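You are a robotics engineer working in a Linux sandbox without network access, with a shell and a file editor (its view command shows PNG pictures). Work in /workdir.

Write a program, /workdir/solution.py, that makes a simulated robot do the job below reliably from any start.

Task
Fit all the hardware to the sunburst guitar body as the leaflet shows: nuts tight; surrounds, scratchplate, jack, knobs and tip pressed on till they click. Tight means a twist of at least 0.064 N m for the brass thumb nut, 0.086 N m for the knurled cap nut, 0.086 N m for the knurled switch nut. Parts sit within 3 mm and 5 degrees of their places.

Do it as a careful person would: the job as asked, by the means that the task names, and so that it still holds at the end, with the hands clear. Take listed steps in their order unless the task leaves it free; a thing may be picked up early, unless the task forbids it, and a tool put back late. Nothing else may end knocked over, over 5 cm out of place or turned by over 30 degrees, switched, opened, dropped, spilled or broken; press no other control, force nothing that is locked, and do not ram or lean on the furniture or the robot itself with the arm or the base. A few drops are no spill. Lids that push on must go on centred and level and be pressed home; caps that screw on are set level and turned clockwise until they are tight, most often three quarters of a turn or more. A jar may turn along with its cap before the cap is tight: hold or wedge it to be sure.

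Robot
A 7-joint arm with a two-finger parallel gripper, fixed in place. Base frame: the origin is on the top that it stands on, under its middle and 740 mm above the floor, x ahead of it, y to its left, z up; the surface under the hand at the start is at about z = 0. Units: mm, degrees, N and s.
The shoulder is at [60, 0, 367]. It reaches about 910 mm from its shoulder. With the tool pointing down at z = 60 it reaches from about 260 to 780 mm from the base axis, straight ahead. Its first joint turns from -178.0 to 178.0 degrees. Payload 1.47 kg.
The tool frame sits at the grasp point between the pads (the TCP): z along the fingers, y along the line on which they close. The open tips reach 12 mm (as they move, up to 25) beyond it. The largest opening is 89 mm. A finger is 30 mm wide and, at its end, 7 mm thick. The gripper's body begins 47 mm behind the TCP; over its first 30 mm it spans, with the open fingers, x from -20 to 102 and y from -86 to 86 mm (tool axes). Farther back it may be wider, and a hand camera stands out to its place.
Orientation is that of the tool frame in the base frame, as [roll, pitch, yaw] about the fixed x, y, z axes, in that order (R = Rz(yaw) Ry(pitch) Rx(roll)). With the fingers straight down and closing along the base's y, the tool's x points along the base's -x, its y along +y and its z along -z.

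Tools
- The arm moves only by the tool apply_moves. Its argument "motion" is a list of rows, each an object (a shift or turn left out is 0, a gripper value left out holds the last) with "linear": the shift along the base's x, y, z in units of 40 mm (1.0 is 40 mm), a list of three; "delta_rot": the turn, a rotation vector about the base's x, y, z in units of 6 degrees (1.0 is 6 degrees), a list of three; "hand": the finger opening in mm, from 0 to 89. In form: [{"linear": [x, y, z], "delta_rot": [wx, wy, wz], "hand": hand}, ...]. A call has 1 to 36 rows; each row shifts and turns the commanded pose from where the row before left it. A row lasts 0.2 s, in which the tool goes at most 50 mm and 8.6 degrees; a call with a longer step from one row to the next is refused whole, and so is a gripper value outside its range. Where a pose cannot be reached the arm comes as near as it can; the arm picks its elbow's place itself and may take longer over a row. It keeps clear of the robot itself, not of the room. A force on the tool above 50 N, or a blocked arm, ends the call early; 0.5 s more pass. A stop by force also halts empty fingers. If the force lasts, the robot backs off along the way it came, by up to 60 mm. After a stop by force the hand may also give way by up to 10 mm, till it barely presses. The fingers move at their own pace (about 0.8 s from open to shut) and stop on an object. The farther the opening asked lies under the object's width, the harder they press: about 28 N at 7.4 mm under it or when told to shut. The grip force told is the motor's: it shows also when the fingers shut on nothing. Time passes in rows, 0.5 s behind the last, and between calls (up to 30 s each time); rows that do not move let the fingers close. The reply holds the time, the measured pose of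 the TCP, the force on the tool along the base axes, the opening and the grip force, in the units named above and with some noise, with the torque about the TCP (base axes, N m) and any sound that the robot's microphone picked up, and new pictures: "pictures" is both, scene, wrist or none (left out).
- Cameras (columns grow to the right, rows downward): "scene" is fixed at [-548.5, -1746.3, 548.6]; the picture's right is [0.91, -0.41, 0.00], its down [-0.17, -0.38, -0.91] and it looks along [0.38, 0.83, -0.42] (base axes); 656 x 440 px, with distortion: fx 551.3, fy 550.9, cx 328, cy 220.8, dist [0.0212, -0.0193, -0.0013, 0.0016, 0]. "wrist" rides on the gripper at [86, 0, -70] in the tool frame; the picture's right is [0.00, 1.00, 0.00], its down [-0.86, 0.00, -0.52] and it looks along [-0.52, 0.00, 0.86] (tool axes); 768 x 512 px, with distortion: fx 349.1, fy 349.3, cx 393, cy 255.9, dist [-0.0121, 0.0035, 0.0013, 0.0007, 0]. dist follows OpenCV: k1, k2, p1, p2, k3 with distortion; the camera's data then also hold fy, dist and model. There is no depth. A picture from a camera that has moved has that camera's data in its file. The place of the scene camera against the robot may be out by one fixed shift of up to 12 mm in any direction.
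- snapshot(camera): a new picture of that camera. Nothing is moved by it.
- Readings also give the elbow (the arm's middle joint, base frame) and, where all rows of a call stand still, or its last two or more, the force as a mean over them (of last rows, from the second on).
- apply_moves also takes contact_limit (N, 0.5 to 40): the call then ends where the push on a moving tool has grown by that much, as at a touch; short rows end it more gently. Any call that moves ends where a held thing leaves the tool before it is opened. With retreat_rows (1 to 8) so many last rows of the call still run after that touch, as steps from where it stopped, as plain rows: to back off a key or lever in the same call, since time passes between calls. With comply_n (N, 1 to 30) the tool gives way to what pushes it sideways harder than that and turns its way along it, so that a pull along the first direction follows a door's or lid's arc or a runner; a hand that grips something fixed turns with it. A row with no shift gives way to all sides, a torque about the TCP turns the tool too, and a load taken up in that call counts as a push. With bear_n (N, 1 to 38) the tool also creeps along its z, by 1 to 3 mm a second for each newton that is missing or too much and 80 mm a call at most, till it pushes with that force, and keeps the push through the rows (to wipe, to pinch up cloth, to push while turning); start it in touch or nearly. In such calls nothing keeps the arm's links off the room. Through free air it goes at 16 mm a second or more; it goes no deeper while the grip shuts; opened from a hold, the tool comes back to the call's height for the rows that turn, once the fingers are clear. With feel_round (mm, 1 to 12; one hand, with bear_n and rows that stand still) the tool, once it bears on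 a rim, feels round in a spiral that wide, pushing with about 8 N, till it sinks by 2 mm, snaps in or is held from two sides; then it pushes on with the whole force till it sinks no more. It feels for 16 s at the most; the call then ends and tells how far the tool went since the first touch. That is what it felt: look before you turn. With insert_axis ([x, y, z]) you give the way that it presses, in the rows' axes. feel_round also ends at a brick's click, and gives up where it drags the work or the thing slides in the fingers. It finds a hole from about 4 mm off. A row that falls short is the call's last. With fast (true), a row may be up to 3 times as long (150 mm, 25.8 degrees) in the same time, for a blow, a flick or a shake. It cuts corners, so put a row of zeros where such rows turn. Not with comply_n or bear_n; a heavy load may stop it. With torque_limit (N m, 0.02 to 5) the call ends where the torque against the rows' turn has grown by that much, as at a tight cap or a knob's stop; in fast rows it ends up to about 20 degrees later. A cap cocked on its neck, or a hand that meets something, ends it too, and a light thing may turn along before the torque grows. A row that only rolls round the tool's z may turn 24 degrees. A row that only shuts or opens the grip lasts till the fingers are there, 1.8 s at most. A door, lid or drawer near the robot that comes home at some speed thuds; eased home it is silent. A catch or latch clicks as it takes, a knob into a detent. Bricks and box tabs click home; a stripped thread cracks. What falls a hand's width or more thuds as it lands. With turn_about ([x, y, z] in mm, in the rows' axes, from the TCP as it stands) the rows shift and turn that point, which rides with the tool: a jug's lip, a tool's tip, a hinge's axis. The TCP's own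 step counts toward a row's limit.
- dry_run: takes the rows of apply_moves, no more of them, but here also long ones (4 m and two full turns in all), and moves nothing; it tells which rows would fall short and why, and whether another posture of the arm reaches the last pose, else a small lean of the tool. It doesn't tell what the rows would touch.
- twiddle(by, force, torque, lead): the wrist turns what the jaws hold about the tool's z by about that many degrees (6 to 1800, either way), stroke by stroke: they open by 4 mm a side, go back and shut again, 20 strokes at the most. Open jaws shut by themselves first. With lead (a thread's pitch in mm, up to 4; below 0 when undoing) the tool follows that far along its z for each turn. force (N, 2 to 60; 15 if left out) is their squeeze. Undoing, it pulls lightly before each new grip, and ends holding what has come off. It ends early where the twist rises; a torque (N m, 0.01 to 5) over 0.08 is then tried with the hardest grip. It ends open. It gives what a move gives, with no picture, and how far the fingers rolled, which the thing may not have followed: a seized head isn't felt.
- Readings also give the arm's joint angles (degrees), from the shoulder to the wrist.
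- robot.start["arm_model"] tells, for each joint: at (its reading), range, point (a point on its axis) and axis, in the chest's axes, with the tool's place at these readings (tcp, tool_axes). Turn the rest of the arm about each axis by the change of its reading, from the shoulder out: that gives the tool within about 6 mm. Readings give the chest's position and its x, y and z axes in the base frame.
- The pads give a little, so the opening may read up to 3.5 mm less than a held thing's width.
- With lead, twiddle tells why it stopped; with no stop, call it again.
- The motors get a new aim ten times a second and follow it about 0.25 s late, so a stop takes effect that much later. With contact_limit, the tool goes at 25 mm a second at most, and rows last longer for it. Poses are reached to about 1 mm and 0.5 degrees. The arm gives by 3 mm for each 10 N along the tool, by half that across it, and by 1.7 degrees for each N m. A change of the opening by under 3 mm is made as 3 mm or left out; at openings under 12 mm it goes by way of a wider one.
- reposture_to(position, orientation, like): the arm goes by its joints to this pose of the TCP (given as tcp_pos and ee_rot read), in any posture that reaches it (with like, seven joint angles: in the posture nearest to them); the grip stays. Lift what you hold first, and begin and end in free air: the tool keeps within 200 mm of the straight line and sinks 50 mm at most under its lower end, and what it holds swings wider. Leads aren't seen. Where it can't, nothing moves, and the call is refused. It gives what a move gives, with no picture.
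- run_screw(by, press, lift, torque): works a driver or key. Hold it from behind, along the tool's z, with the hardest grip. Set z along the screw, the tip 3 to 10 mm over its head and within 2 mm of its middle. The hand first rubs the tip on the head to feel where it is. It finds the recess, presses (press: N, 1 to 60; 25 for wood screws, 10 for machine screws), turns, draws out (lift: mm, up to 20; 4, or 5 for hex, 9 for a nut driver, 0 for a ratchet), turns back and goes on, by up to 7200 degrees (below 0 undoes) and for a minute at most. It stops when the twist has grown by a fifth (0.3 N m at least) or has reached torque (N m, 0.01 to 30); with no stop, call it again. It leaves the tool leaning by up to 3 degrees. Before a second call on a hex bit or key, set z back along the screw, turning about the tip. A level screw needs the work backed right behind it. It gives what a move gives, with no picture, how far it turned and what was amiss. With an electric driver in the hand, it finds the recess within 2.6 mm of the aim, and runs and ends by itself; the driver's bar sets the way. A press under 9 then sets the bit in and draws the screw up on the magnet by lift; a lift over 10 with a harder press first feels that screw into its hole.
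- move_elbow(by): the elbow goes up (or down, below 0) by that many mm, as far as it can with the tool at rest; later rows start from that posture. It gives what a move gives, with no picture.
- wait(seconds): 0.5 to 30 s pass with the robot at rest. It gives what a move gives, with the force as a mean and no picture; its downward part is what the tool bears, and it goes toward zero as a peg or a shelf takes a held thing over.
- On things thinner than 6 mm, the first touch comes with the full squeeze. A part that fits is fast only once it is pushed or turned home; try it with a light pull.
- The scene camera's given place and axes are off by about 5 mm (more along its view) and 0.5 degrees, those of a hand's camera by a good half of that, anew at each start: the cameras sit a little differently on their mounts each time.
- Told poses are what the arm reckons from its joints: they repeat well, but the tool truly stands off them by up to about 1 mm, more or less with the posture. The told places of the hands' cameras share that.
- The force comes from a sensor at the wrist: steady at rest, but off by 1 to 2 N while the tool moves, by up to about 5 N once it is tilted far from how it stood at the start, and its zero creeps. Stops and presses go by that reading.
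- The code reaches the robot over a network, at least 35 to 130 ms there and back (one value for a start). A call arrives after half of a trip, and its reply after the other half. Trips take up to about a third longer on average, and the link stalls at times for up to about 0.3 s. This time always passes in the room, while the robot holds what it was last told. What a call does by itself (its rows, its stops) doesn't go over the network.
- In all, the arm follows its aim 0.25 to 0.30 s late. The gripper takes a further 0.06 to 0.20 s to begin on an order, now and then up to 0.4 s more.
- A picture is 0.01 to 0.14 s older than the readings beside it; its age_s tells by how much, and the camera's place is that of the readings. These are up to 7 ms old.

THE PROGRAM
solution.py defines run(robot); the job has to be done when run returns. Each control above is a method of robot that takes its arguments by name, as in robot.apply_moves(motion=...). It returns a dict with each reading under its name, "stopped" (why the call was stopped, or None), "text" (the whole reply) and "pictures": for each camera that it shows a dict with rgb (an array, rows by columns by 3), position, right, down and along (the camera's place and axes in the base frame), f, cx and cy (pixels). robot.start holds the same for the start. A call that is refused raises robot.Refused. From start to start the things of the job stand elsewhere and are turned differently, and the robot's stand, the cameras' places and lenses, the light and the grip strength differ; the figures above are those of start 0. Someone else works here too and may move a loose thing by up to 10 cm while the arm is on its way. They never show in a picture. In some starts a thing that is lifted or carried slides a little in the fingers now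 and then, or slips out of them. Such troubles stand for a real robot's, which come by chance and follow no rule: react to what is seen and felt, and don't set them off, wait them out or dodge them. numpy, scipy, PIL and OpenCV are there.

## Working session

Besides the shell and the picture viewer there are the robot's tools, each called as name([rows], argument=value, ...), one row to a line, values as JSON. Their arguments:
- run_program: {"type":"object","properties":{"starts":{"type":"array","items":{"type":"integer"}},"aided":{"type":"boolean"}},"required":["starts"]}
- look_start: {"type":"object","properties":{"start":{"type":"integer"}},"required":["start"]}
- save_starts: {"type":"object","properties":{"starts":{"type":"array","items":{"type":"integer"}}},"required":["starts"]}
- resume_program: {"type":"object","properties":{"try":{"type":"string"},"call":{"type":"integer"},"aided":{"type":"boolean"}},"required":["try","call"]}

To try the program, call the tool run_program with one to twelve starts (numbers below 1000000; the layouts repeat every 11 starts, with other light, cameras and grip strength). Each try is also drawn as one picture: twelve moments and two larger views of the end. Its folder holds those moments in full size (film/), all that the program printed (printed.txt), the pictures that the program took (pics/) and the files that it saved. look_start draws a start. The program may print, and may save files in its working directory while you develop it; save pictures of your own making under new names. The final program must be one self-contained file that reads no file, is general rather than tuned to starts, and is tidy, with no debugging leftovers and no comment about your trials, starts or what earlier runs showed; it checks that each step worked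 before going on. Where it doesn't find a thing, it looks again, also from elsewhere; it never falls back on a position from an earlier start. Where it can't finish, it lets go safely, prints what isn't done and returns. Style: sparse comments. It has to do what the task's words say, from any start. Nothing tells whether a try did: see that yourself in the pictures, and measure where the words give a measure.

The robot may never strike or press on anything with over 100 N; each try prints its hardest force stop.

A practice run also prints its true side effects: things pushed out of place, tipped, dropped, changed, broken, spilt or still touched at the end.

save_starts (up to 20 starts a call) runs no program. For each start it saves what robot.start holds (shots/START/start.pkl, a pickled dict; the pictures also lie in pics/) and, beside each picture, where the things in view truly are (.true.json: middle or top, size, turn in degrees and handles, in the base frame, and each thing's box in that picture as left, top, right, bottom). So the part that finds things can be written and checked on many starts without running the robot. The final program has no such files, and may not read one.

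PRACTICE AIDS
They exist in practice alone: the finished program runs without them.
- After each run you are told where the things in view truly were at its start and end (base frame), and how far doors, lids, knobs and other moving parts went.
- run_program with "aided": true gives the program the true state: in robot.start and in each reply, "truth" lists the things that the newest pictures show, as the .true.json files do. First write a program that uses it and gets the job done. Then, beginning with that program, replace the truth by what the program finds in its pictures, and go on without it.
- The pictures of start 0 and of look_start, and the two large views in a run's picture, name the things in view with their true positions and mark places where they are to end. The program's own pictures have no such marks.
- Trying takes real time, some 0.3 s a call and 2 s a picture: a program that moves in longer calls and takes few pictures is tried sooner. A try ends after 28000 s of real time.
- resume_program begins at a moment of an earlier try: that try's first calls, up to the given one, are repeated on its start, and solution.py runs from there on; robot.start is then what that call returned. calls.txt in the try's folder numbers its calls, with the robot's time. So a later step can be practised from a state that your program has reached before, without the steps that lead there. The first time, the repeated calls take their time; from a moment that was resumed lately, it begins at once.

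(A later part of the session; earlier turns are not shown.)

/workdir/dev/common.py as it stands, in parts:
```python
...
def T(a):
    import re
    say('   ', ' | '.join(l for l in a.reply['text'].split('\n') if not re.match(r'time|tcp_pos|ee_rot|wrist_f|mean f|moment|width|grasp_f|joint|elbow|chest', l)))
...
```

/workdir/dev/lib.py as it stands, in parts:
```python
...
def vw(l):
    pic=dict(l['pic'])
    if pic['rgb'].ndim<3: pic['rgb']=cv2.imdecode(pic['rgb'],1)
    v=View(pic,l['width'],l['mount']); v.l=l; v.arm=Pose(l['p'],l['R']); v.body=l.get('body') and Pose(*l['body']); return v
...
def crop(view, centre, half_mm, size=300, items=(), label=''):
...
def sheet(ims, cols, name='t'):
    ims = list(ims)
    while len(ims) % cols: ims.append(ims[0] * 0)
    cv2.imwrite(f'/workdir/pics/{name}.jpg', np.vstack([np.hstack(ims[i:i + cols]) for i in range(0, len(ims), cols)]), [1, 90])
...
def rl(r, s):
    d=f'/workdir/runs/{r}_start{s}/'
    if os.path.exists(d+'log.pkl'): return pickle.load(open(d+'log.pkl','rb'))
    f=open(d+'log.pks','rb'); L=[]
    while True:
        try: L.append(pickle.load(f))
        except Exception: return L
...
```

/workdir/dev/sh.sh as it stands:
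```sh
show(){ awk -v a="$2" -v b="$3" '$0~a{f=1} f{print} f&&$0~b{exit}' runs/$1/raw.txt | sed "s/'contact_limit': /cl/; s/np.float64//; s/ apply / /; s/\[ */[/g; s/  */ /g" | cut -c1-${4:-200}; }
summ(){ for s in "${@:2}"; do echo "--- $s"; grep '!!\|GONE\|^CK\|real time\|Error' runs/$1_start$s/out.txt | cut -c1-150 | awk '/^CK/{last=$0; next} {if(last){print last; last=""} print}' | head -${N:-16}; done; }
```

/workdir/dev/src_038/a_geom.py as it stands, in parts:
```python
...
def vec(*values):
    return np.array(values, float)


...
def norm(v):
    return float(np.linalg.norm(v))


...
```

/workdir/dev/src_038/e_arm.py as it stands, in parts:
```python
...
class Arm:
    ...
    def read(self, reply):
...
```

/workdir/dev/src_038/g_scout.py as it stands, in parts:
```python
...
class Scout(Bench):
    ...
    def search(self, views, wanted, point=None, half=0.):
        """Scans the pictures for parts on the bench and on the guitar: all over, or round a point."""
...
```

```bash
cd /workdir; . dev/sh.sh; sed -n '/^CK n=1 /,/^CK n=2 /p' runs/038_start75/out.txt | cut -c1-190; grep -n 'force on the tool' runs/038_start75/raw.txt | head -3 | cut -c1-400; show 038_start75 '## CK n=1 ' 'not where it was' 210 | grep -v dry_run | awk 'NR>14' | cut -c1-210 | head -90
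```

```text
CK n=1 t=417.4 call=140 real=566 cpu=47
== thumb nut
  inspect v41 thumb nut  [ 383.8 -132.4   16.4] t23 s0.72 [true-est [ 0.3 -2.1 -0.4] t22]
  take thumb nut lean -23>0 roll -47 bite 4.9 w20.0 miss [ 0.1  0.  -0.3]
  lay [ 449.3 -230.7    4.3] t0
  inspect v45 thumb nut  [ 449.7 -231.6    2.9] t0 s0.75 [true-est [-0.  -1.1  0.1] t0]
  take thumb nut lean 0>0 roll -3 bite 4.8 w18.8 miss [-0.2  0.  -0.5]
  aim v47 held [ 1.   0.7 25.4] t0.2 s0.75 [true-est [ 1.7 -1.3 -0.5] t0] body [-0.2  0.4] -0.03 s0.57
  aim v48 held [ 1.1  0.7 25.5] t0.3 s0.76 [true-est [ 1.5 -1.   0.1] t0] body [-0.3  0.5] -0.04 s0.51
  insert off [-0.4  0.4  4.2] F[0.2 0.8 0.3] clicks 0
  screw True off [ 4.3 -8.8 -3.4]
  !! gap t746 v49: the guitar body is not where it was
  spot_guitar [ 5.5 -5.3 45. ] 2.0
  look_about v55 [-44.3 -36.4   0. ] missing []
== thumb nut
  inspect v58 thumb nut GONE
  !! drag t788 v58: a part has moved
  spot_guitar [ 5.5 -5.3 45. ] 2.0
== thumb nut
  spot_guitar [-8.7 -5.6 45. ] 1.8
  !! drag t859 v67: the guitar did not slide
  spot_guitar [-8.5 -5.7 45. ] 1.8
== thumb nut
  gap v72 -0.5 [true-est [ 0.3 -1.3  0.1] t0]
  rediscover -0.5
  regrip -0.5
  screw True off [ 1.4 -1.  -4.2]
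  gap v73 -0.3 [true-est [ 1.4 -0.2  0.1] t0]
CK n=2 t=921.4 call=306 real=1040 cpu=82
247:227 t716 twidd 0   {'by': 150.23773998038405, 'force': 15, 'lead': 0.7, 'torque': 0.1} -> [-40.7 -47.6  25.4] [-179.9   -0.1  163.4] F [0.  0.6 0.4] Mz -0.02 w 28.4  stopped: the force on the tool passed its limit at 130 N (the readings are from after the stop); fingers rolled: 1.0 ; strokes: 2 [ 39  13  40 163 -48  11 -38]
152 t440 10 [0.5 -2.5 -45.7] {cl6.0} -> [388.4 -133.7 4.6] [-179.7 22.5 -65.3] F [0.1 0.4 0.6] Mz 0.0 w 28.8 [-32 16 6 155 27 29 13]
153 t442 5 [-0.9 0.9 -9.1] {cl4.0} -> [386.8 -134.1 -4.8] [179.7 22.7 -65.6] F [0.6 0.4 0. ] Mz 0.03 w 28.8 [-32 19 6 155 27 27 13]
154 t443 1 11.5 -> [386.9 -134. -4.7] [179.7 22.7 -65.5] F [0.4 0.1 0.2] Mz 0.0 w 20.0 [-32 19 6 155 27 27 13]
155 t446 12 [0. 0. 55.2] {cl8} -> [387.1 -133.8 50.6] [179.7 22.7 -65.5] F [0.1 0.6 0.2] Mz 0.01 w 20.0 [-31 5 4 157 22 38 19]
## take thumb nut lean -23>0 roll -47 bite 4.9 w20.0 miss [0.1 0. -0.3]
156 t447 repos 0 -> [400.7 -155.7 44.8] [-174.5 17.6 -46. ] F [-0.1 -0.1 0.2] Mz -0.02 w 20.0 [-32 5 3 158 18 33 0]
157 t448 repos 0 -> [412.1 -175.4 40.3] [-172. 12. -27.1] F [-0.2 0.2 -0.1] Mz -0.01 w 20.0 [-34 5 2 160 14 28 -18]
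158 t450 repos 0 -> [424. -193.7 37.7] [-171.8 6.8 -8.6] F [0.3 0.3 0.2] Mz 0.0 w 20.0 [-36 6 1 161 10 24 -36]
159 t451 repos 0 -> [433.8 -210.7 35.7] [-173.5 2.4 9.8] F [0. 0.1 -0.2] Mz 0.01 w 20.0 [-39 6 1 162 8 19 -55]
160 t452 repos 0 -> [443.4 -225.4 34.5] [-176.7 0.3 29. ] F [-0.4 0.1 0.1] Mz -0.01 w 20.0 [-42 6 1 164 3 14 -73]
161 t453 repos 0 -> [451.1 -237.6 34.7] [-179.9 0. 48.1] F [-0.1 0. 0. ] Mz 0.0 w 20.0 [-45 6 1 164 -1 9 -91]
162 t456 10 [-0.1 0.2 -45.4] {cl5} -> [451.2 -237.3 -10.1] [-179.8 0. 48.5] F [-0.3 0. 0.1] Mz 0.0 w 20.0 [-44 19 0 162 -2 -1 -90]
163 t458 7 [-0.4 -0. -12.6] {cl3} -> [450.2 -238.1 -18.3] [179.7 0.3 48.5] F [-0.1 0.2 0.3] Mz 0.01 w 20.0 stopped in row 7: CONTACT [-43 22 -1 162 -2 -4 -90]
164 t459 1 37.5 -> [450.2 -238.1 -18.3] [179.7 0.3 48.5] F [-0.1 0.5 0.2] Mz 0.01 w 36.8 [-43 22 -1 162 -2 -4 -90]
165 t462 11 [0. 0. 53.6] {cl15.0} -> [450.4 -237.9 36. ] [179.7 0.2 48.5] F [-0.3 0.1 0.6] Mz -0.01 w 36.8 [-44 6 0 165 -2 9 -90]
## lay [449.3 -230.7 4.3] t0
166 t463 1 89.0 -> [450.1 -238. 35.9] [179.7 0.2 48.5] F [-0.2 0.3 0. ] Mz 0.0 w 88.4 [-44 6 0 165 -2 9 -90]
167 t467 repos 0 -> [448. -228.5 30.4] [179.9 -1.2 -101.9] F [-0.1 0.2 0.1] Mz 0.0 w 88.4 [-37 7 -5 165 -4 7 64]
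168 t468 1 {'pictures': 'wrist'} -> [448.1 -228.4 30.5] [179.9 -1.2 -101.8] F [0.1 0. 0.1] Mz 0.0 w 88.4 [-37 7 -5 165 -4 7 64]
169 t470 repos 0 -> [447.6 -230. 30.4] [179.8 -1.2 -41.5] F [-0.3 -0.1 0.1] Mz 0.0 w 88.4 [-44 7 2 166 -4 6 3]
170 t471 1 {'pictures': 'wrist'} -> [447.7 -230. 30.4] [179.8 -1.2 -41.7] F [-0.1 0. 0.2] Mz 0.0 w 88.4 [-44 7 2 166 -4 6 3]
171 t473 repos 0 -> [448.8 -231.6 29.9] [-179.9 -1.2 18.2] F [-0.1 0.1 -0.2] Mz -0.01 w 88.4 [-44 7 2 165 6 7 -66]
172 t474 1 {'pictures': 'wrist'} -> [448.8 -231.7 29.8] [-179.9 -1.1 18.2] F [0. 0.1 0. ] Mz -0.01 w 88.4 [-44 7 2 165 6 7 -66]
## inspect v45 thumb nut [449.7 -231.6 2.9] t0 s0.75 [true-est [-0. -1.1 0.1] t0]
173 t477 1 28.5 -> [448.8 -231.7 29.8] [-179.9 -1.1 18.2] F [-0.2 0. 0.2] Mz -0.01 w 28.0 [-44 7 2 165 6 7 -66]
174 t479 repos 0 -> [450.7 -231.3 35.8] [-180. -0.1 -45.1] F [-0.3 0.2 0. ] Mz 0.0 w 28.0 [-37 6 -4 165 3 9 1]
175 t480 1 {'pictures': 'wrist'} -> [450.6 -231.3 35.8] [-180. -0.1 -45. ] F [-0.1 0.1 0.3] Mz 0.0 w 28.0 [-37 6 -4 165 3 9 1]
176 t482 10 [0.6 -0.3 -46.1] {cl6.0} -> [451.1 -230.1 -10.2] [-180. 0. -45.] F [-0.1 0. 0.3] Mz 0.0 w 28.0 [-41 19 0 162 6 -1 -1]
177 t484 5 [-0.6 -0.8 -9.1] {cl4.0} -> [451.5 -231.1 -19.8] [-180. 0. -45.] F [0. 0.2 0.1] Mz -0.01 w 28.0 [-41 22 1 161 6 -3 -1]
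178 t486 1 11.5 -> [451.2 -231.8 -19.5] [-180. 0. -45.] F [-0.1 0.2 0.7] Mz 0.0 w 18.8 [-42 22 1 161 6 -4 -2]
179 t489 12 [0. 0. 55.2] {cl8} -> [451.5 -231.6 36.1] [-180. 0. -45.] F [-0.1 -0.1 0.1] Mz 0.0 w 18.8 [-37 6 -5 164 3 10 1]
## take thumb nut lean 0>0 roll -3 bite 4.8 w18.8 miss [-0.2 0. -0.5]
180 t490 repos 0 -> [464.8 -169.4 53.8] [-179.7 0.2 -33.5] F [0.5 -0.1 0. ] Mz -0.01 w 18.8 [-31 4 0 161 1 16 2]
181 t492 repos 0 -> [461.3 -103.7 73.1] [-179.6 -0.1 -22. ] F [-0.2 0.2 -0.1] Mz -0.01 w 18.8 [-25 2 6 157 1 20 2]
182 t493 repos 0 -> [442.7 -38.4 95.7] [-179.2 0.1 -10.2] F [-0.3 -0.1 -0.2] Mz -0.01 w 18.8 [-20 0 11 154 2 26 0]
183 t494 repos 0 -> [410.2 23. 120.2] [-179.3 -0.1 1.1] F [-0.2 0.4 -0.2] Mz -0.01 w 18.8 [-14 -2 16 150 2 32 -1]
184 t496 repos 0 -> [362.2 76.2 146.1] [-179.5 0.2 12.5] F [-0.2 0.1 0.2] Mz -0.01 w 18.8 [11 -4 2 146 1 38 0]
185 t497 repos 0 -> [302.4 118.6 174.9] [-179.9 0.1 23.8] F [-0.1 -0.2 -0.2] Mz 0.0 w 18.8 [16 -6 8 142 1 43 -1]
186 t498 repos 0 -> [228.8 123.7 157.4] [-180. 0.4 34.8] F [0.1 0.1 0.2] Mz -0.01 w 18.8 [22 -6 13 146 2 40 -2]
187 t499 repos 0 -> [157.9 115. 141.6] [179.8 0. 45.8] F [0. 0.1 -0.2] Mz 0.0 w 18.8 [38 -7 8 150 1 36 -1]
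188 t501 repos 0 -> [92.7 93.2 128.1] [179.9 0. 56.7] F [0. 0. 0.3] Mz 0.0 w 18.8 [52 -7 5 154 1 33 -1]
189 t502 repos 0 -> [36. 58.5 113.1] [179.8 0.1 67.9] F [0. 0.1 0.2] Mz -0.01 w 18.8 [66 -7 2 158 0 30 0]
190 t503 repos 0 -> [-10.6 14.4 100.5] [179.9 0.1 79. ] F [0.1 0.3 -0.1] Mz -0.01 w 18.8 [71 -8 8 161 2 27 -2]
191 t504 repos 0 -> [-43.5 -36.7 87.8] [179.9 -0.2 90.5] F [-0.2 -0.1 -0.2] Mz 0.0 w 18.8 [88 -8 2 166 0 23 -1]
192 t505 1 {'pictures': 'wrist'} -> [-43.4 -36.4 88. ] [179.9 -0.2 90.4] F [0. 0.1 -0.1] Mz 0.0 w 18.8 [88 -8 2 165 0 23 -1]
## aim v47 held [1. 0.7 25.4] t0.2 s0.75 [true-est [1.7 -1.3 -0.5] t0] body [-0.2 0.4] -0.03 s0.57
193 t507 5 [-1.5 -1. -22.6] {cl8} -> [-43.8 -38.7 65.4] [-179.7 0. 90.4] F [-0.1 0.3 0.1] Mz -0.02 w 18.8 [88 -2 2 166 1 17 -2]
194 t508 1 {'pictures': 'wrist'} -> [-43.8 -38.7 65.5] [-179.7 0. 90.4] F [0. 0. 0.3] Mz -0.02 w 18.8 [88 -3 2 166 1 17 -2]
## aim v48 held [1.1 0.7 25.5] t0.3 s0.76 [true-est [1.5 -1. 0.1] t0] body [-0.3 0.5] -0.04 s0.51
195 t509 3 [0.4 0.5 -11. ] {cl6} -> [-44.7 -37.1 54. ] [179.7 0.3 90.4] F [0. 0.2 0.2] Mz 0.0 w 18.8 [88 1 2 165 -1 15 1]
196 t512 11 [-0.1 -1.4 -21.5] {cl4.0} -> [-44.1 -37.9 32.7] [179.8 -0.2 90.3] F [0.2 0.8 0.3] Mz 0.0 w 18.8 stopped in row 11: CONTACT [87 7 2 165 -3 8 2]
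## insert off [-0.4 0.4 4.2] F[0.2 0.8 0.3] clicks 0
197 t520 twidd 0 {'by': 74.8354709225311, 'force': 15, 'lead': 0.7, 'torque': 0.1} -> [-42.6 -38.1 32.5] [-180. -0.1 15.8] F [0. 0.5 0. ] Mz -0.01 w 29.2 fingers rolled: 75.0 ; strokes: 2 [89 7 1 165 -1 8 75]
198 t524 18 [0. 0. -4.5] -> [-43.1 -37.4 27.2] [179.9 0.2 165.5] F [-0.1 0.3 0.1] Mz 0.0 w 29.2 [56 10 26 163 -31 9 -53]
199 t532 twidd 0 {'by': 150.03651812114555, 'force': 15, 'lead': 0.7, 'torque': 0.1} -> [-44.3 -39.8 27.2] [180. -0.1 15.4] F [0. 0.1 0.1] Mz 0.0 w 29.2 fingers rolled: 150.0 ; strokes: 2 [82 8 6 164 -8 7 81]
200 t536 18 [1.5 0. 0. ] -> [-43.3 -38.1 27.8] [179.9 -0.2 165.7] F [-0.2 0.1 0.3] Mz -0.02 w 29.2 [46 11 34 162 -38 10 -49]
201 t545 twidd 0 {'by': 150.2358199901537, 'force': 15, 'lead': 0.7, 'torque': 0.1} -> [-44.2 -39.3 27.2] [179.9 -0.1 15.4] F [0.1 0. 0.3] Mz -0.01 w 29.6 fingers rolled: 150.0 ; strokes: 2 [80 8 8 164 -10 7 82
202 t549 18 -> [-44. -39.1 27.6] [-180. 0.2 165.8] F [0. 0.2 0.2] Mz 0.0 w 29.6 [43 12 37 162 -42 11 -45]
203 t557 twidd 0 {'by': 150.33616905564963, 'force': 15, 'lead': 0.7, 'torque': 0.1} -> [-43.9 -38.2 27.9] [179.9 0.1 15.1] F [0.3 0.2 0.3] Mz -0.02 w 29.6 fingers rolled: 150.0 ; strokes: 2 [75 9 12 164 -12 8 
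204 t562 18 -> [-44. -37.6 28.6] [179.6 -0.3 165.8] F [0.1 0.1 0.2] Mz 0.0 w 29.6 [41 12 38 162 -43 11 -45]
205 t570 twidd 0 {'by': 150.33407463609137, 'force': 15, 'lead': 0.7, 'torque': 0.1} -> [-43.9 -38.9 28.9] [-179.8 0. 15.1] F [0. 0. 0.1] Mz -0.01 w 29.6 fingers rolled: 150.0 ; strokes: 2 [74 8 13 164 -13 8 84
206 t574 18 [0. 0. -0.9] -> [-43.4 -39.2 26.6] [-179.9 0.3 165.5] F [-0.2 0.1 0.1] Mz -0.01 w 29.6 [41 13 38 162 -44 12 -43]
207 t582 twidd 0 {'by': 150.03564545873485, 'force': 15, 'lead': 0.7, 'torque': 0.1} -> [-42.8 -39.2 26.3] [180. -0.1 15.5] F [0.2 0.3 0. ] Mz 0.0 w 29.2 fingers rolled: 150.0 ; strokes: 2 [74 9 12 164 -15 7 85
208 t587 18 [0. 0. 1.7] -> [-43.7 -39.9 27.7] [179.9 0. 165.6] F [-0.1 0.4 -0.2] Mz -0.01 w 29.2 [40 12 39 162 -44 11 -44]
209 t595 twidd 0 {'by': 150.1361690556496, 'force': 15, 'lead': 0.7, 'torque': 0.1} -> [-43.7 -38.7 27.7] [-180. 0. 15.2] F [0. 0. 0.2] Mz -0.01 w 29.2 fingers rolled: 150.0 ; strokes: 2 [73 9 13 164 -15 8 86]
210 t599 18 -> [-43.6 -39.1 28.4] [-180. 0. 165.6] F [0. 0. 0.1] Mz -0.01 w 29.2 [39 13 40 162 -44 12 -44]
211 t608 twidd 0 {'by': 150.1361690556496, 'force': 15, 'lead': 0.7, 'torque': 0.1} -> [-43.8 -39.1 28. ] [-180. 0.1 15.5] F [-0.3 -0.1 0.3] Mz -0.01 w 29.2 fingers rolled: 150.0 ; strokes: 2 [72 9 14 164 -15 8
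212 t612 18 -> [-43.8 -38.9 28.1] [-179.9 -0.2 165.6] F [-0.2 0.1 0.1] Mz -0.02 w 29.2 [38 13 41 162 -44 12 -44]
213 t620 twidd 0 {'by': 150.13651812114557, 'force': 15, 'lead': 0.7, 'torque': 0.1} -> [-43.7 -39. 27.4] [-179.8 0. 15.4] F [-0.4 0.2 0.3] Mz -0.02 w 29.6 fingers rolled: 150.0 ; strokes: 2 [73 9 13 164 -15 7 
214 t625 18 -> [-43.5 -39.2 27.2] [179.8 0. 165.6] F [0. 0.1 0.2] Mz -0.01 w 29.6 [40 13 39 162 -46 11 -42]
215 t633 twidd 0 {'by': 150.1361690556496, 'force': 15, 'lead': 0.7, 'torque': 0.1} -> [-43.8 -38.9 26.9] [-180. -0.2 15.3] F [-0.4 0.3 0.3] Mz -0.01 w 29.6 fingers rolled: 150.0 ; strokes: 2 [73 9 13 164 -16 7
216 t637 18 [0. 0. 1.1] -> [-43.3 -39.3 28.6] [-179.9 0.2 165.6] F [0.2 0.4 0.3] Mz -0.02 w 29.6 [38 13 41 162 -44 12 -44]
217 t646 twidd 0 {'by': 150.13581999015366, 'force': 15, 'lead': 0.7, 'torque': 0.1} -> [-43.9 -38.9 29.3] [-180. 0. 15.3] F [-0.2 0.4 0.4] Mz -0.01 w 30.8 fingers rolled: 150.0 ; strokes: 2 [71 8 15 164 -15 8 
218 t650 18 [0. 0. -1.3] -> [-43.8 -39.5 27.8] [179.8 0.2 165.7] F [-0.3 0.1 0.3] Mz -0.01 w 30.8 [39 13 40 162 -46 12 -42]
219 t658 twidd 0 {'by': 150.23686718876814, 'force': 15, 'lead': 0.7, 'torque': 0.1} -> [-43.5 -38.6 27.7] [-179.9 -0.1 15.1] F [0.1 0.2 0.4] Mz -0.02 w 29.6 fingers rolled: 150.0 ; strokes: 2 [72 9 14 164 -16 
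220 t663 18 -> [-42.5 -38.5 27.2] [179.9 -0.1 165.8] F [-0.2 0.5 0.2] Mz -0.01 w 29.6 [38 13 40 162 -47 12 -42]
221 t671 twidd 0 {'by': 150.33599452263581, 'force': 15, 'lead': 0.7, 'torque': 0.1} -> [-44.4 -40.1 27.2] [-180. 0.2 15.5] F [0.3 0.3 0.5] Mz -0.02 w 29.2 fingers rolled: 150.0 ; strokes: 2 [71 9 15 164 -16 8 
222 t675 18 [1.8 0. 0. ] -> [-42.9 -38.7 27. ] [179.8 -0.1 165.4] F [-0.5 0.1 0.3] Mz -0.02 w 29.2 [38 13 40 162 -47 12 -42]
223 t684 twidd 0 {'by': 149.9358199885587, 'force': 15, 'lead': 0.7, 'torque': 0.1} -> [-43.9 -39.8 26.7] [-179.9 0. 15.4] F [0.1 0. 0.2] Mz -0.01 w 30.4 fingers rolled: 150.0 ; strokes: 2 [72 9 14 164 -16 7 87
224 t688 18 [0. 0. 1.3] -> [-43.4 -40. 29.2] [-180. 0.2 165.6] F [-0.2 0.2 0.5] Mz -0.01 w 30.4 [38 12 42 162 -44 12 -43]
225 t703 twidd 0 {'by': 150.1361690556496, 'force': 15, 'lead': 0.7, 'torque': 0.1} -> [-39.4 -44.6 28.3] [179.8 -0.2 81. ] F [-0.1 0.1 0.1] Mz -0.01 w 30.0 fingers rolled: 105.0 ; strokes: 3 ; stopped: the twi
226 t706 11 [0. 7.6 0. ] -> [-42.6 -45.3 26.1] [-179.1 -0.1 165.7] F [-5.8 -7.4 0.8] Mz -0.08 w 31.6 [37 14 42 162 -45 13 -43]
227 t716 twidd 0 {'by': 150.23773998038405, 'force': 15, 'lead': 0.7, 'torque': 0.1} -> [-40.7 -47.6 25.4] [-179.9 -0.1 163.4] F [0. 0.6 0.4] Mz -0.02 w 28.4 stopped: the force on the tool passed its limit at 1
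228 t717 1 [4.4 8.8 2.6] -> [-40.2 -47.2 25.4] [-179.2 -0.1 165.3] F [-5. -8.3 -4.3] Mz -0.1 w 20.0 [37 13 42 162 -46 12 -42]
229 t729 twidd 0 {'by': 149.83756540908536, 'force': 15, 'lead': 0.7, 'torque': 0.1} -> [-39.9 -47.9 25.1] [-179.9 -0.2 162.6] F [-0.1 0.3 0.3] Mz -0.03 w 29.2 fingers rolled: 1.0 ; strokes: 2 ; stopped: the tw
230 t730 1 [4. 9.6 2.9] -> [-42.3 -42.5 27.3] [-179.3 -0.2 165.8] F [-3.1 -4.7 -2.3] Mz -0.07 w 30.0 [36 13 42 162 -45 12 -44]
231 t741 twidd 0 {'by': 150.3386126332182, 'force': 15, 'lead': 0.7, 'torque': 0.1} -> [-39.5 -47. 25.1] [-179.7 -0.1 162.8] F [0.1 0.2 0.3] Mz -0.01 w 29.2 fingers rolled: 1.0 ; strokes: 2 ; stopped: the twist
## screw True off [4.3 -8.8 -3.4]
232 t742 1 28.5 -> [-39.4 -46.9 25.1] [-179.7 -0.1 162.8] F [-0.2 0.2 0.1] Mz -0.01 w 29.2 [39 13 40 163 -47 11 -38]
233 t745 13 [0. 0. 62.6] {cl8} -> [-39.5 -47. 88.1] [-179.6 0.1 162.4] F [-0.1 0.4 -0.1] Mz -0.01 w 29.2 [36 -18 63 165 36 28 -96]
```

```bash
cd /workdir; cat > /tmp/tw.py <<'E'
import re,glob,numpy as np
rows=[]
for f in sorted(glob.glob('runs/03[58]_start*/raw.txt')):
    prev=None; cur=[]
    for l in open(f):
        m=re.search(r'-> \[([^\]]*)\]',l)
        if l.startswith('##'):
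            if 'screw' in l and cur:
                c=np.array(cur); rows.append((c[:,1].mean(),f[5:16],len(c),c[:,0].max(),c[-2:,0].max(),c[:,2].max(),c[:,3].mean(),c[:,4].mean(),l[10:42].strip())); cur=[]
            continue
        if not m: continue
        p=np.array(m.group(1).split(),float); q=np.array(re.findall(r'\[([^\]]*)\]',l)[-1].split(),float)
        if ' twidd ' in l and len(q)==7: cur.append((np.linalg.norm((p-prev)[:2]),q[3],abs(q[2]),q[1],q[5]))
        prev=p
rows.sort(reverse=True)
for r in rows[:34]+rows[34::5]: print('J4 %.0f %s n%d max %.1f last %.1f J3 %.0f J2 %.0f J6 %.0f %s'%r)
E
python3 /tmp/tw.py
```

```text
J4 165 038_start77 n16 max 3.4 last 0.5 J3 22 J2 8 J6 7 True off [ 0.6 -0.7 -1.7]
J4 165 035_start44 n16 max 1.7 last 0.4 J3 22 J2 8 J6 7 True off [ 0.5 -0.9 -0.4]
J4 164 038_start75 n2 max 1.8 last 1.8 J3 16 J2 8 J6 8 True off [ 1.4 -1.  -4.2]
J4 164 038_start80 n16 max 2.9 last 1.5 J3 40 J2 8 J6 8 True off [ 0.4 -1.  -0.8]
J4 164 035_start47 n16 max 2.4 last 1.2 J3 38 J2 8 J6 8 True off [-1.   0.4 -1. ]
J4 164 038_start75 n18 max 6.1 last 5.3 J3 40 J2 9 J6 8 True off [ 4.3 -8.8 -3.4]
J4 164 038_start81 n16 max 1.8 last 0.2 J3 39 J2 9 J6 8 True off [ 0.5 -0.9 -0.2]
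J4 164 035_start45 n16 max 3.5 last 1.0 J3 26 J2 9 J6 8 True off [ 1.5 -1.2 -1.2]
J4 163 038_start78 n16 max 3.1 last 1.7 J3 26 J2 9 J6 8 True off [ 0.1  0.2 -0.1]
J4 161 035_start45 n17 max 1.4 last 0.3 J3 22 J2 10 J6 9 True off [ 0.2  0.5 -0.3]
J4 161 038_start78 n16 max 1.3 last 0.3 J3 21 J2 10 J6 9 True off [ 0.3 -0.5 -0.6]
J4 161 035_start44 n16 max 1.1 last 0.6 J3 30 J2 7 J6 13 True off [ 0.8 -0.5 -0.3]
J4 161 038_start77 n16 max 1.6 last 0.7 J3 29 J2 7 J6 13 True off [ 0.5 -0.1 -1.7]
J4 159 038_start84 n26 max 1.6 last 1.4 J3 14 J2 11 J6 10 False off [ 1.2  0.5 -1.2]
J4 159 038_start84 n26 max 2.5 last 0.8 J3 6 J2 11 J6 10 False off [ 0.5 -0.3 -1.1]
J4 159 038_start84 n26 max 3.0 last 1.9 J3 8 J2 11 J6 10 False off [ 0.2 -1.3 -1.3]
J4 159 038_start84 n16 max 2.6 last 0.6 J3 26 J2 11 J6 10 True off [ 1.  -0.4  0.1]
J4 159 035_start51 n16 max 2.3 last 1.3 J3 26 J2 11 J6 10 True off [ 0.4 -0.3 -1.8]
J4 159 038_start80 n16 max 1.8 last 1.1 J3 49 J2 8 J6 14 True off [-0.1 -0.4  0.1]
J4 159 035_start47 n16 max 1.7 last 0.8 J3 49 J2 9 J6 14 True off [-0.9 -0.7 -1.2]
J4 159 038_start81 n16 max 3.5 last 0.7 J3 46 J2 8 J6 14 True off [-0.4 -0.1 -0.6]
J4 159 038_start75 n16 max 4.3 last 4.3 J3 50 J2 9 J6 14 True off [ 1.1 -2.8 -3.8]
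J4 158 038_start83 n1 max 1.7 last 1.7 J3 1 J2 10 J6 13 False off [1.6 0.9 7.4]
J4 158 035_start45 n16 max 1.5 last 0.6 J3 20 J2 12 J6 11 True off [-0.   0.4 -0.2]
J4 158 035_start45 n16 max 3.2 last 0.3 J3 34 J2 9 J6 14 True off [ 0.6 -0.1 -0.8]
J4 157 038_start83 n16 max 1.7 last 1.7 J3 38 J2 13 J6 11 True off [ 0.6 -0.7 -4.2]
J4 157 038_start78 n16 max 1.3 last 0.4 J3 35 J2 9 J6 14 True off [ 1.3 -0.4 -0.7]
J4 157 038_start76 n16 max 2.5 last 1.5 J3 40 J2 13 J6 11 True off [ 1.4 -0.8 -0.4]
J4 157 035_start50 n16 max 2.4 last 0.6 J3 40 J2 13 J6 11 True off [-0.3 -0.5 -1. ]
J4 157 038_start82 n16 max 2.8 last 1.9 J3 40 J2 13 J6 11 True off [ 1.2 -1.6 -0.9]
J4 157 038_start74 n16 max 1.4 last 0.4 J3 39 J2 13 J6 11 True off [ 1.  -0.7 -0.5]
J4 156 038_start78 n16 max 1.6 last 1.6 J3 22 J2 13 J6 12 True off [ 0.5 -0.2  0.6]
J4 154 035_start53 n26 max 1.7 last 0.7 J3 14 J2 14 J6 12 False off [ 0.6  1.5 -0.1]
J4 154 035_start53 n1 max 3.5 last 3.5 J3 9 J2 13 J6 13 False off [-0.6  3.8  3.7]
J4 154 035_start53 n26 max 2.9 last 0.9 J3 13 J2 14 J6 12 False off [ 0.5  0.9 -0.1]
J4 154 035_start53 n26 max 2.0 last 1.0 J3 13 J2 14 J6 12 False off [ 1.8  0.7 -3.6]
J4 154 038_start80 n16 max 1.3 last 0.7 J3 36 J2 15 J6 13 True off [-0.3 -0.5 -0.7]
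J4 153 038_start77 n16 max 2.0 last 0.4 J3 22 J2 15 J6 13 True off [ 0.6 -0.2 -0.7]
J4 151 035_start51 n16 max 1.0 last 1.0 J3 18 J2 16 J6 14 True off [ 0.5 -0.1 -1.4]
J4 151 038_start77 n16 max 1.4 last 0.6 J3 16 J2 16 J6 14 True off [ 0.1 -0.4  0.1]
J4 148 038_start79 n16 max 1.7 last 0.5 J3 18 J2 17 J6 15 True off [-0.2 -0.4 -2.6]
J4 148 038_start75 n16 max 2.1 last 0.8 J3 44 J2 16 J6 18 True off [ 1.1 -1.1 -0.8]
J4 147 038_start78 n16 max 1.8 last 1.2 J3 27 J2 15 J6 18 True off [ 0.7 -0.1 -2.6]
J4 146 035_start50 n16 max 1.7 last 0.8 J3 32 J2 19 J6 16 True off [-0.7 -0.4 -0.7]
J4 145 038_start82 n16 max 2.2 last 0.4 J3 29 J2 19 J6 16 True off [ 0.6  0.1 -0.5]
J4 140 038_start83 n16 max 1.7 last 1.0 J3 38 J2 20 J6 22 True off [-0.5  0.8 -0.2]
J4 134 035_start50 n17 max 2.5 last 1.8 J3 40 J2 24 J6 25 True off [ 0.7 -1.5 -0.2]
```

```bash
cd /workdir; . dev/sh.sh; sed -n '/^CK n=18 /,$p' runs/038_start74/out.txt | cut -c1-170 | head -8;  sed -n '/^CK n=18 /,$p' runs/038_start83/out.txt | cut -c1-170 | head -20; cat > /tmp/v1.py <<'E'
exec(open('/workdir/dev/lib.py').read())
ims=[]
for s,i,c in ((74,196,(563,361,8)),(83,256,(586,359,12))):
    L=rl('038',s)
    for k in (i-2,i):
        v=vw(L[k]); T=[t for t in L[k]['truth'] if 'black tone' in t['name'] and norm(vec(*t['centre'])-c)<10]
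        ims.append(crop(v,vec(*c),60,330,label=f'{s} v{k} t{T and T[0].get("tilt")}'))
sheet(ims,4)
E
python3 /tmp/v1.py
```

```text
CK n=18 t=2685.2 call=1056 real=3070 cpu=147
== black knob
  inspect v195 black knob  [255.4 324.5   7.5] t0 s0.75 [true-est [ 3.5 -5.1  0.5] t0]
  !! take t2709 v196: the black knob is no longer there
  spot_guitar [ 0.3 -4.8 45. ] -0.3
== black knob
  inspect v199 black knob  [255.3 324.2   7.5] t0 s0.73 [true-est [ 3.6 -4.9  0.5] t0]
  !! take t2751 v200: the black knob is no longer there
CK n=18 t=2760.2 call=1105 real=3342 cpu=162
== black knob
  inspect v220 black knob  [ 227.9 -105.4   13.9] t74 s0.58 
  take black knob lean 24>-34 roll -79 bite 5.3 w24.7 miss [0.2 0.  0.1]
  lay [ 430.1 -230.4   12.5] t16
  inspect v224 black knob  [ 429.8 -235.3    7.5] t0 s0.64 [true-est [ 1.2 -0.7  0.5] t0]
  take black knob lean 0>0 roll 3 bite 10.0 w24.3 miss [ 0.3  0.  -0.3]
  !! insert t2858 v225: the part has left the fingers
  spot_guitar [-1.7 -1.6 45. ] 1.3
  look_about v231 [307.4  50.1   0. ] missing ['black knob']
== black knob
  untwist [ 92.8   6.7   4.1 145.   -1.1  12.4   0.5]
  add_missing black knob[278. 332.  12.]m1.6
  take_stock 2 missing []
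  inspect v255 black knob  [279.6 331.4  12.9] t142 s0.56 [true-est [ 0.3  1.9 -0.9] t90]
  !! take t3038 v256: the black knob is no longer there
  spot_guitar [-1.5 -1.6 45. ] 1.3
== black knob
  inspect v259 black knob  [279.5 331.2  12.8] t142 s0.58 [true-est [ 0.3  2.2 -0.8] t90]
  !! take t3076 v260: the black knob is no longer there
```

View /workdir/pics/t.jpg

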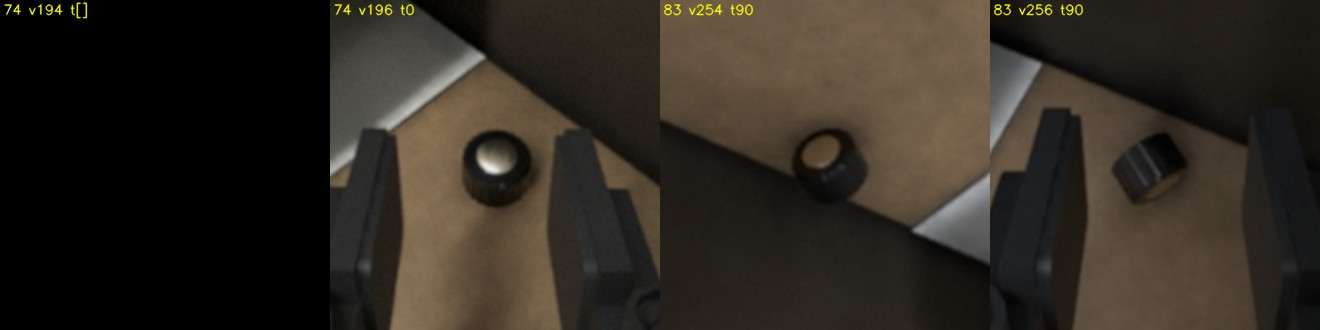

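```bash
cd /workdir; . dev/sh.sh; sed -n '/^CK n=19 /,/not home/p' runs/038_start75/out.txt | cut -c1-170;  sed -n '/^CK n=19 /,/not home/p' runs/038_start82/out.txt | cut -c1-170; for s in 76 77 78 79 81; do echo $s; sed -n '/^CK n=19 /,$p' runs/038_start$s/out.txt | grep 'insert\|press\|gap\|regrip' | cut -c1-120; done
```

```text
CK n=19 t=3532.8 call=1484 real=3964 cpu=223
== tip
  inspect v263 tip  [454.2 189.7   8.5] t0 s0.54 [true-est [ 1.2 -1.8  0.5] t0]
  take tip lean 0>0 roll 4 bite 9.0 w11.6 miss [ 0.1  0.  -0.3]
  aim v265 held [ 0.3  0.8 29.7] t0.2 s0.28 [true-est [ 1.  -1.1  0.5] t0] body [-63.1 -10.8] 4.13 s0.55
  aim v266 held [ 0.4  0.5 29.8] t0.4 s0.33 [true-est [ 1.  -1.3  0.3] t1] body [-63.3 -10.6] 4.15 s0.51
  insert off [ 1.  -0.8  5.1] F[-2.  -2.2  8.1] clicks 8
  press clicks 8 stages [(4, 35.5, 8), (15, 35.1, 8), (24, 35.2, 8)]
  gap v270 4.4 [true-est [ 0.5 -1.2  4.5] t0]
  regrip 4.4
  press clicks 8 stages [(4, 35.0, 8), (14, 35.1, 8), (25, 35.2, 8)]
  gap v274 4.9 [true-est [ 0.8 -1.8  4.5] t1]
  regrip 4.9
  press clicks 8 stages [(4, 34.9, 8), (15, 35.0, 8), (24, 35.1, 8), (35, 35.1, 8)]
  gap v278 4.7 [true-est [ 0.4 -1.5  4.5] t0]
  regrip 4.7
  press clicks 8 stages [(4, 34.9, 8), (15, 35.0, 8), (25, 35.0, 8), (35, 35.1, 8)]
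  gap v282 4.3 [true-est [ 0.6 -1.4  4.5] t1]
  !! mount t3764 v282: the tip is not home and fast
CK n=19 t=3587.3 call=1624 real=4012 cpu=299
== tip
  inspect v314 tip  [324.7 155.3   6. ] t89 s0.46 [true-est [ 0.3 -0.6  0. ] t90]
  take tip lean 1>1 roll 84 bite 4.8 w12.0 miss [0.3 0.  0.5]
  lay [450.1 150.6   6. ] t88
  inspect v320 tip  [451.3 152.3   6.1] t88 s0.45 [true-est [ 0.3 -1.2 -0.1] t90]
  take tip lean -8>70 roll 88 bite 3.4 w12.0 miss [ 0.9  0.  -0. ]
  lay [530.1 149.4  11.1] t10
  inspect v324 tip  [529.1 150.6   8.5] t0 s0.45 [true-est [-0.4 -0.2  0.5] t0]
  take tip lean 0>0 roll -5 bite 9.0 w12.0 miss [-0.5  0.   0.8]
  aim v326 held [-0.6 -0.  30.7] t0.2 s0.31 [true-est [ 0.1  0.7 -0.2] t0] body [-0.2 -0.6] 1.05 s0.54
  aim v327 held [-0.5  0.1 30.8] t0.4 s0.43 [true-est [-0.4  0.6 -0.1] t0] body [ 0.1 -0.4] 1.02 s0.57
  insert off [-0.8 -1.3  5. ] F[-0.3 -0.9  7.7] clicks 8
  press clicks 8 stages [(4, 35.4, 8), (15, 35.4, 8), (24, 35.4, 8)]
  gap v331 4.7 [true-est [-0.2  0.2  4.5] t3]
  regrip 4.7
  press clicks 8 stages [(4, 35.3, 8), (15, 35.3, 8), (25, 35.1, 8)]
  gap v335 4.3 [true-est [-0.2  0.1  4.5] t2]
  regrip 4.3
  press clicks 8 stages [(4, 35.1, 8), (15, 35.1, 8), (25, 35.1, 8), (34, 35.1, 8)]
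  gap v339 4.9 [true-est [-0.2  0.2  4.5] t1]
  regrip 4.9
  press clicks 8 stages [(4, 34.9, 8), (15, 34.8, 8), (25, 35.0, 8), (34, 35.0, 8)]
  gap v343 4.5 [true-est [-0.2  0.   4.5] t2]
  !! mount t3934 v343: the tip is not home and fast
76
  insert off [-0.3 -0.1  3.4] F[-0.3 -2.1  6.8] clicks 8
  gap v216 -1.1 [true-est [-0.4  0.3  0.5] t0]
77
  insert off [ 0.4 -0.5  4.4] F[ 0.  -0.8  7.6] clicks 8
  gap v208 1.0 [true-est [-0.8  0.3  1.5] t4]
78
  insert off [ 0.4 -0.4  4.5] F[-1.8  0.3  5.9] clicks 8
  gap v243 -0.5 [true-est [-0.5  0.5  0.5] t0]
79
  insert off [-0.1 -0.7  3.5] F[-2.  -1.3  6.8] clicks 8
  gap v202 -0.2 [true-est [ 0.  -0.5  0.5] t0]
81
  insert off [-1.   0.7  5.7] F[-0.1  0.1  8.6] clicks 8
  gap v261 -0.8 [true-est [-1.4  0.3  0.5] t0]
```

```bash
cd /workdir; . dev/sh.sh; show 038_start75 '## CK n=19 ' 'not home' 190 | grep -v 'repos\|dry_run\|pictures' | sed -n '/insert off/,$p' | sed 's/\[[-0-9 ]*\]$//' | head -42; sed -n '/not home/,$p' runs/038_start75/out.txt | cut -c1-150 | sed -n 2,22p
```

```text
## insert off [1. -0.8 5.1] F[-2. -2.2 8.1] clicks 8
1516 t3589 1 0.0 -> [148.6 76.7 48.9] [-179.4 -1.1 65.2] F [-2. -1.1 1. ] Mz -0.01 w 11.6 
1517 t3594 24 {'bear_n': 13} -> [148.3 77.6 46.9] [-179.3 -0.8 65.1] F [-3.7 -4.5 12.4] Mz 0.02 w 11.6 
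1518 t3596 1 20.6 -> [148.3 77.5 46.9] [-179.3 -0.9 65. ] F [-1.3 -1.1 0.8] Mz -0.01 w 20.8 
1519 t3599 11 [0. 0. 52.] {cl8} -> [148.7 76.8 94.1] [-179.3 -0.9 65. ] F [-1.4 -1.1 0.6] Mz -0.02 w 20.8 
1520 t3600 1 0.0 -> [148.8 76.9 94.1] [-179.3 -0.9 65. ] F [-1.4 -1.1 0.5] Mz -0.02 w 0.0 
1522 t3604 10 [-0.2 -0.1 -46.2] {cl6.0} -> [148.5 77.6 64.7] [-179.9 -0.1 50. ] F [-1.6 -1. 0.6] Mz 0.01 w 0.0 
1523 t3605 7 [-0.1 0.6 -12.4] {cl4.0} -> [147.4 78.8 59.8] [-179.8 -0.1 50. ] F [-2. -1.3 1.2] Mz -0.01 w 0.0 stopped in row 5: CONTACT 
1524 t3608 16 [0. 0. -12.4] {cl(14.8)} -> [147.8 79. 59.4] [-179.9 -0.1 49.9] F [-2. -2.1 2.5] Mz -0.02 w 0.0 stopped in row 9: CONTACT 
1525 t3611 21 [0. 0. -16.8] {cl(24.5)} -> [147.6 79.5 59.5] [-179.8 -0.2 50. ] F [-1.8 -1.1 3.2] Mz -0.02 w 0.0 stopped in row 14: CONTACT 
1526 t3614 11 [0. 0. 50.8] {cl8} -> [148. 78.4 109.3] [-179.8 -0.2 49.9] F [-1.4 -1. 0.5] Mz -0.02 w 0.0 
## press clicks 8 stages [(4, 35.5, 8), (15, 35.1, 8), (24, 35.2, 8)]
1528 t3617 1 89.0 -> [147.4 78.3 109. ] [-179.8 -0.1 49.9] F [-1.6 -1.3 0.7] Mz -0.03 w 88.8 
## gap v270 4.4 [true-est [0.5 -1.2 4.5] t0]
1535 t3626 1 20.6 -> [138.3 81. 84.2] [179.9 9.1 119.5] F [-1.3 -1. 0.9] Mz 0.03 w 20.0 
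1537 t3630 9 [1.3 -0.8 -41.7] {cl6.0} -> [146.7 77.7 57.1] [180. -0.4 64.6] F [-1.6 -0.9 0.3] Mz -0.01 w 20.0 
1538 t3632 5 [0.2 -0.4 -8.9] {cl4.0} -> [147. 77.2 48.6] [179.7 0. 64.6] F [-1.4 -1. 0.9] Mz 0.0 w 20.0 
## regrip 4.4
1539 t3633 1 0.0 -> [147. 77.5 48.7] [180. 0.1 64.6] F [0.4 0.3 0.9] Mz 0.0 w 11.6 
1540 t3638 24 {'bear_n': 13} -> [147.2 77.6 47.8] [179.9 -0.1 65. ] F [-0.3 -3.1 11.6] Mz 0.01 w 11.6 
1541 t3640 1 20.6 -> [147.2 77.4 47.7] [179.9 -0.1 65.1] F [-1.3 -1.3 0.6] Mz -0.01 w 20.8 
1542 t3642 11 [0. 0. 51.2] {cl8} -> [147.3 76.8 95.4] [179.9 -0.1 65. ] F [-1.5 -1. 0.5] Mz -0.01 w 20.8 
1543 t3644 1 0.0 -> [147.3 76.9 95.5] [179.9 -0.1 64.5] F [-1.2 -1.1 0.5] Mz -0.01 w 0.0 
1545 t3648 10 [0.3 0.4 -46.1] {cl6.0} -> [148.1 77.7 64.2] [180. -0.1 49.6] F [-1.3 -1.1 0.6] Mz 0.0 w 0.0 
1546 t3649 6 [0.1 0.3 -11.9] {cl4.0} -> [148. 78.3 59.3] [180. -0.1 49.6] F [-1.3 -1.4 1.6] Mz -0.01 w 0.0 stopped in row 5: CONTACT 
1547 t3652 16 [0. 0. -12.4] {cl(14.4)} -> [147.9 78.7 59.4] [179.9 0.5 49.6] F [-2. -1.8 1.8] Mz -0.01 w 0.0 stopped in row 9: CONTACT 
1548 t3655 21 [0. 0. -16.8] {cl(25.2)} -> [148.1 78.9 59.5] [179.9 0.3 49.6] F [-1.6 -0.9 2.8] Mz -0.02 w 0.0 stopped in row 14: CONTACT 
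1549 t3658 11 [0. 0. 50.8] {cl8} -> [147.9 77.9 109.1] [179.9 0.3 49.6] F [-1.5 -0.8 0.6] Mz -0.02 w 0.0 
## press clicks 8 stages [(4, 35.0, 8), (14, 35.1, 8), (25, 35.2, 8)]
1551 t3660 1 89.0 -> [148.3 77.2 108.9] [179.9 0.4 49.6] F [-1.6 -1.1 0.6] Mz 0.0 w 88.8 
## gap v274 4.9 [true-est [0.8 -1.8 4.5] t1]
1558 t3670 1 20.6 -> [138.4 82. 84.3] [179.9 8.8 119.5] F [-1.5 -1.3 0.8] Mz 0.02 w 20.4 
1560 t3674 9 [1.6 -1.1 -41.4] {cl6.0} -> [147.6 77.6 57.4] [-180. 0. 64.6] F [-1.6 -1.2 0.7] Mz 0.0 w 20.4 
1561 t3675 5 [-0.6 -0.3 -8.7] {cl4.0} -> [147.7 76.6 49. ] [-180. 0. 64.6] F [-1.7 -1.2 0.9] Mz 0.0 w 20.4 
## regrip 4.9
1562 t3676 1 0.0 -> [147.8 76.6 49. ] [-180. 0. 64.6] F [-1.5 -1.3 1. ] Mz -0.01 w 11.6 
1563 t3682 24 {'bear_n': 13} -> [147.3 76.5 48.5] [179.7 0.1 65. ] F [-3.3 -4.8 12.1] Mz 0.0 w 11.6 
1564 t3683 1 20.6 -> [147.3 76.4 48.5] [179.7 0. 64.9] F [-1.6 -1.2 0.7] Mz -0.01 w 20.8 
1565 t3686 11 [0. 0. 50.4] {cl8} -> [147.7 76.3 95.2] [179.7 -0.1 64.9] F [-1.5 -1.1 0.6] Mz -0.01 w 20.8 
1566 t3688 1 0.0 -> [147.8 76.5 95.1] [-179.9 0.3 64.9] F [-1.5 -1.2 0.6] Mz -0.02 w 0.0 
1568 t3691 10 [0.1 0. -46.3] {cl6.0} -> [147.9 78.2 64.5] [179.8 0. 49.9] F [-1.5 -1.1 0.6] Mz -0.01 w 0.0 
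1569 t3693 7 [-0. -0.2 -12.2] {cl4.0} -> [148. 78.3 59.2] [-179.5 0.1 49.9] F [-1.9 -1.4 1.3] Mz 0.0 w 0.0 stopped in row 5: CONTACT 
  spot_guitar [-64.1 -10.4  45. ] 4.1
  look_about v288 [78.6 77.9  0. ] missing []
== tip
  inspect v291 tip  [79.1 77.3 70.1] t0 s0.43 [true-est [ 0.6 -0.6  1.9] t1]
  take tip lean 0>0 roll 0 bite 7.8 w11.6 miss [-0.3  0.   0.5]
  lay [449.6 129.2   6.6] t0
  spot_guitar [ 3.4 -3.1 45. ] 4.6
  drag 70 True dragged -2.3
  inspect v298 tip  [449.9 129.7   8.5] t0 s0.52 [true-est [ 0.7 -1.1  0.5] t0]
  take tip lean 0>0 roll 7 bite 9.0 w12.0 miss [-0.4  0.   0.1]
  aim v300 held [-0.8 -0.7 32.9] t0.3 s0.27 [true-est [ 2.1 -1.5  2.6] t1] body [ 4.6 -2.8] 4.64 s0.54
  aim v301 held [-2.   0.3 32.7] t0.4 s0.40 [true-est [ 0.9 -0.5  2. ] t0] body [ 5. -3.] 4.83 s0.55
  insert off [ 0.2 -1.4  2.7] F[-1.8 -1.2  8.3] clicks 8
  press clicks 8 stages [(4, 35.5, 8), (15, 35.5, 8), (25, 35.6, 8)]
  gap v302 1.4 [true-est [ 0.9 -1.6  4.5] t2]
  regrip 1.4
  press clicks 8 stages [(4, 35.2, 8), (14, 35.2, 8), (24, 35.2, 8)]
  gap v306 4.5 [true-est [ 1.3 -1.9  4.5] t1]
  regrip 4.5
  press clicks 8 stages [(4, 35.0, 8), (15, 35.0, 8), (25, 35.2, 8), (35, 35.3, 8)]
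  gap v310 4.5 [true-est [ 1.3 -1.6  4.5] t1]
```

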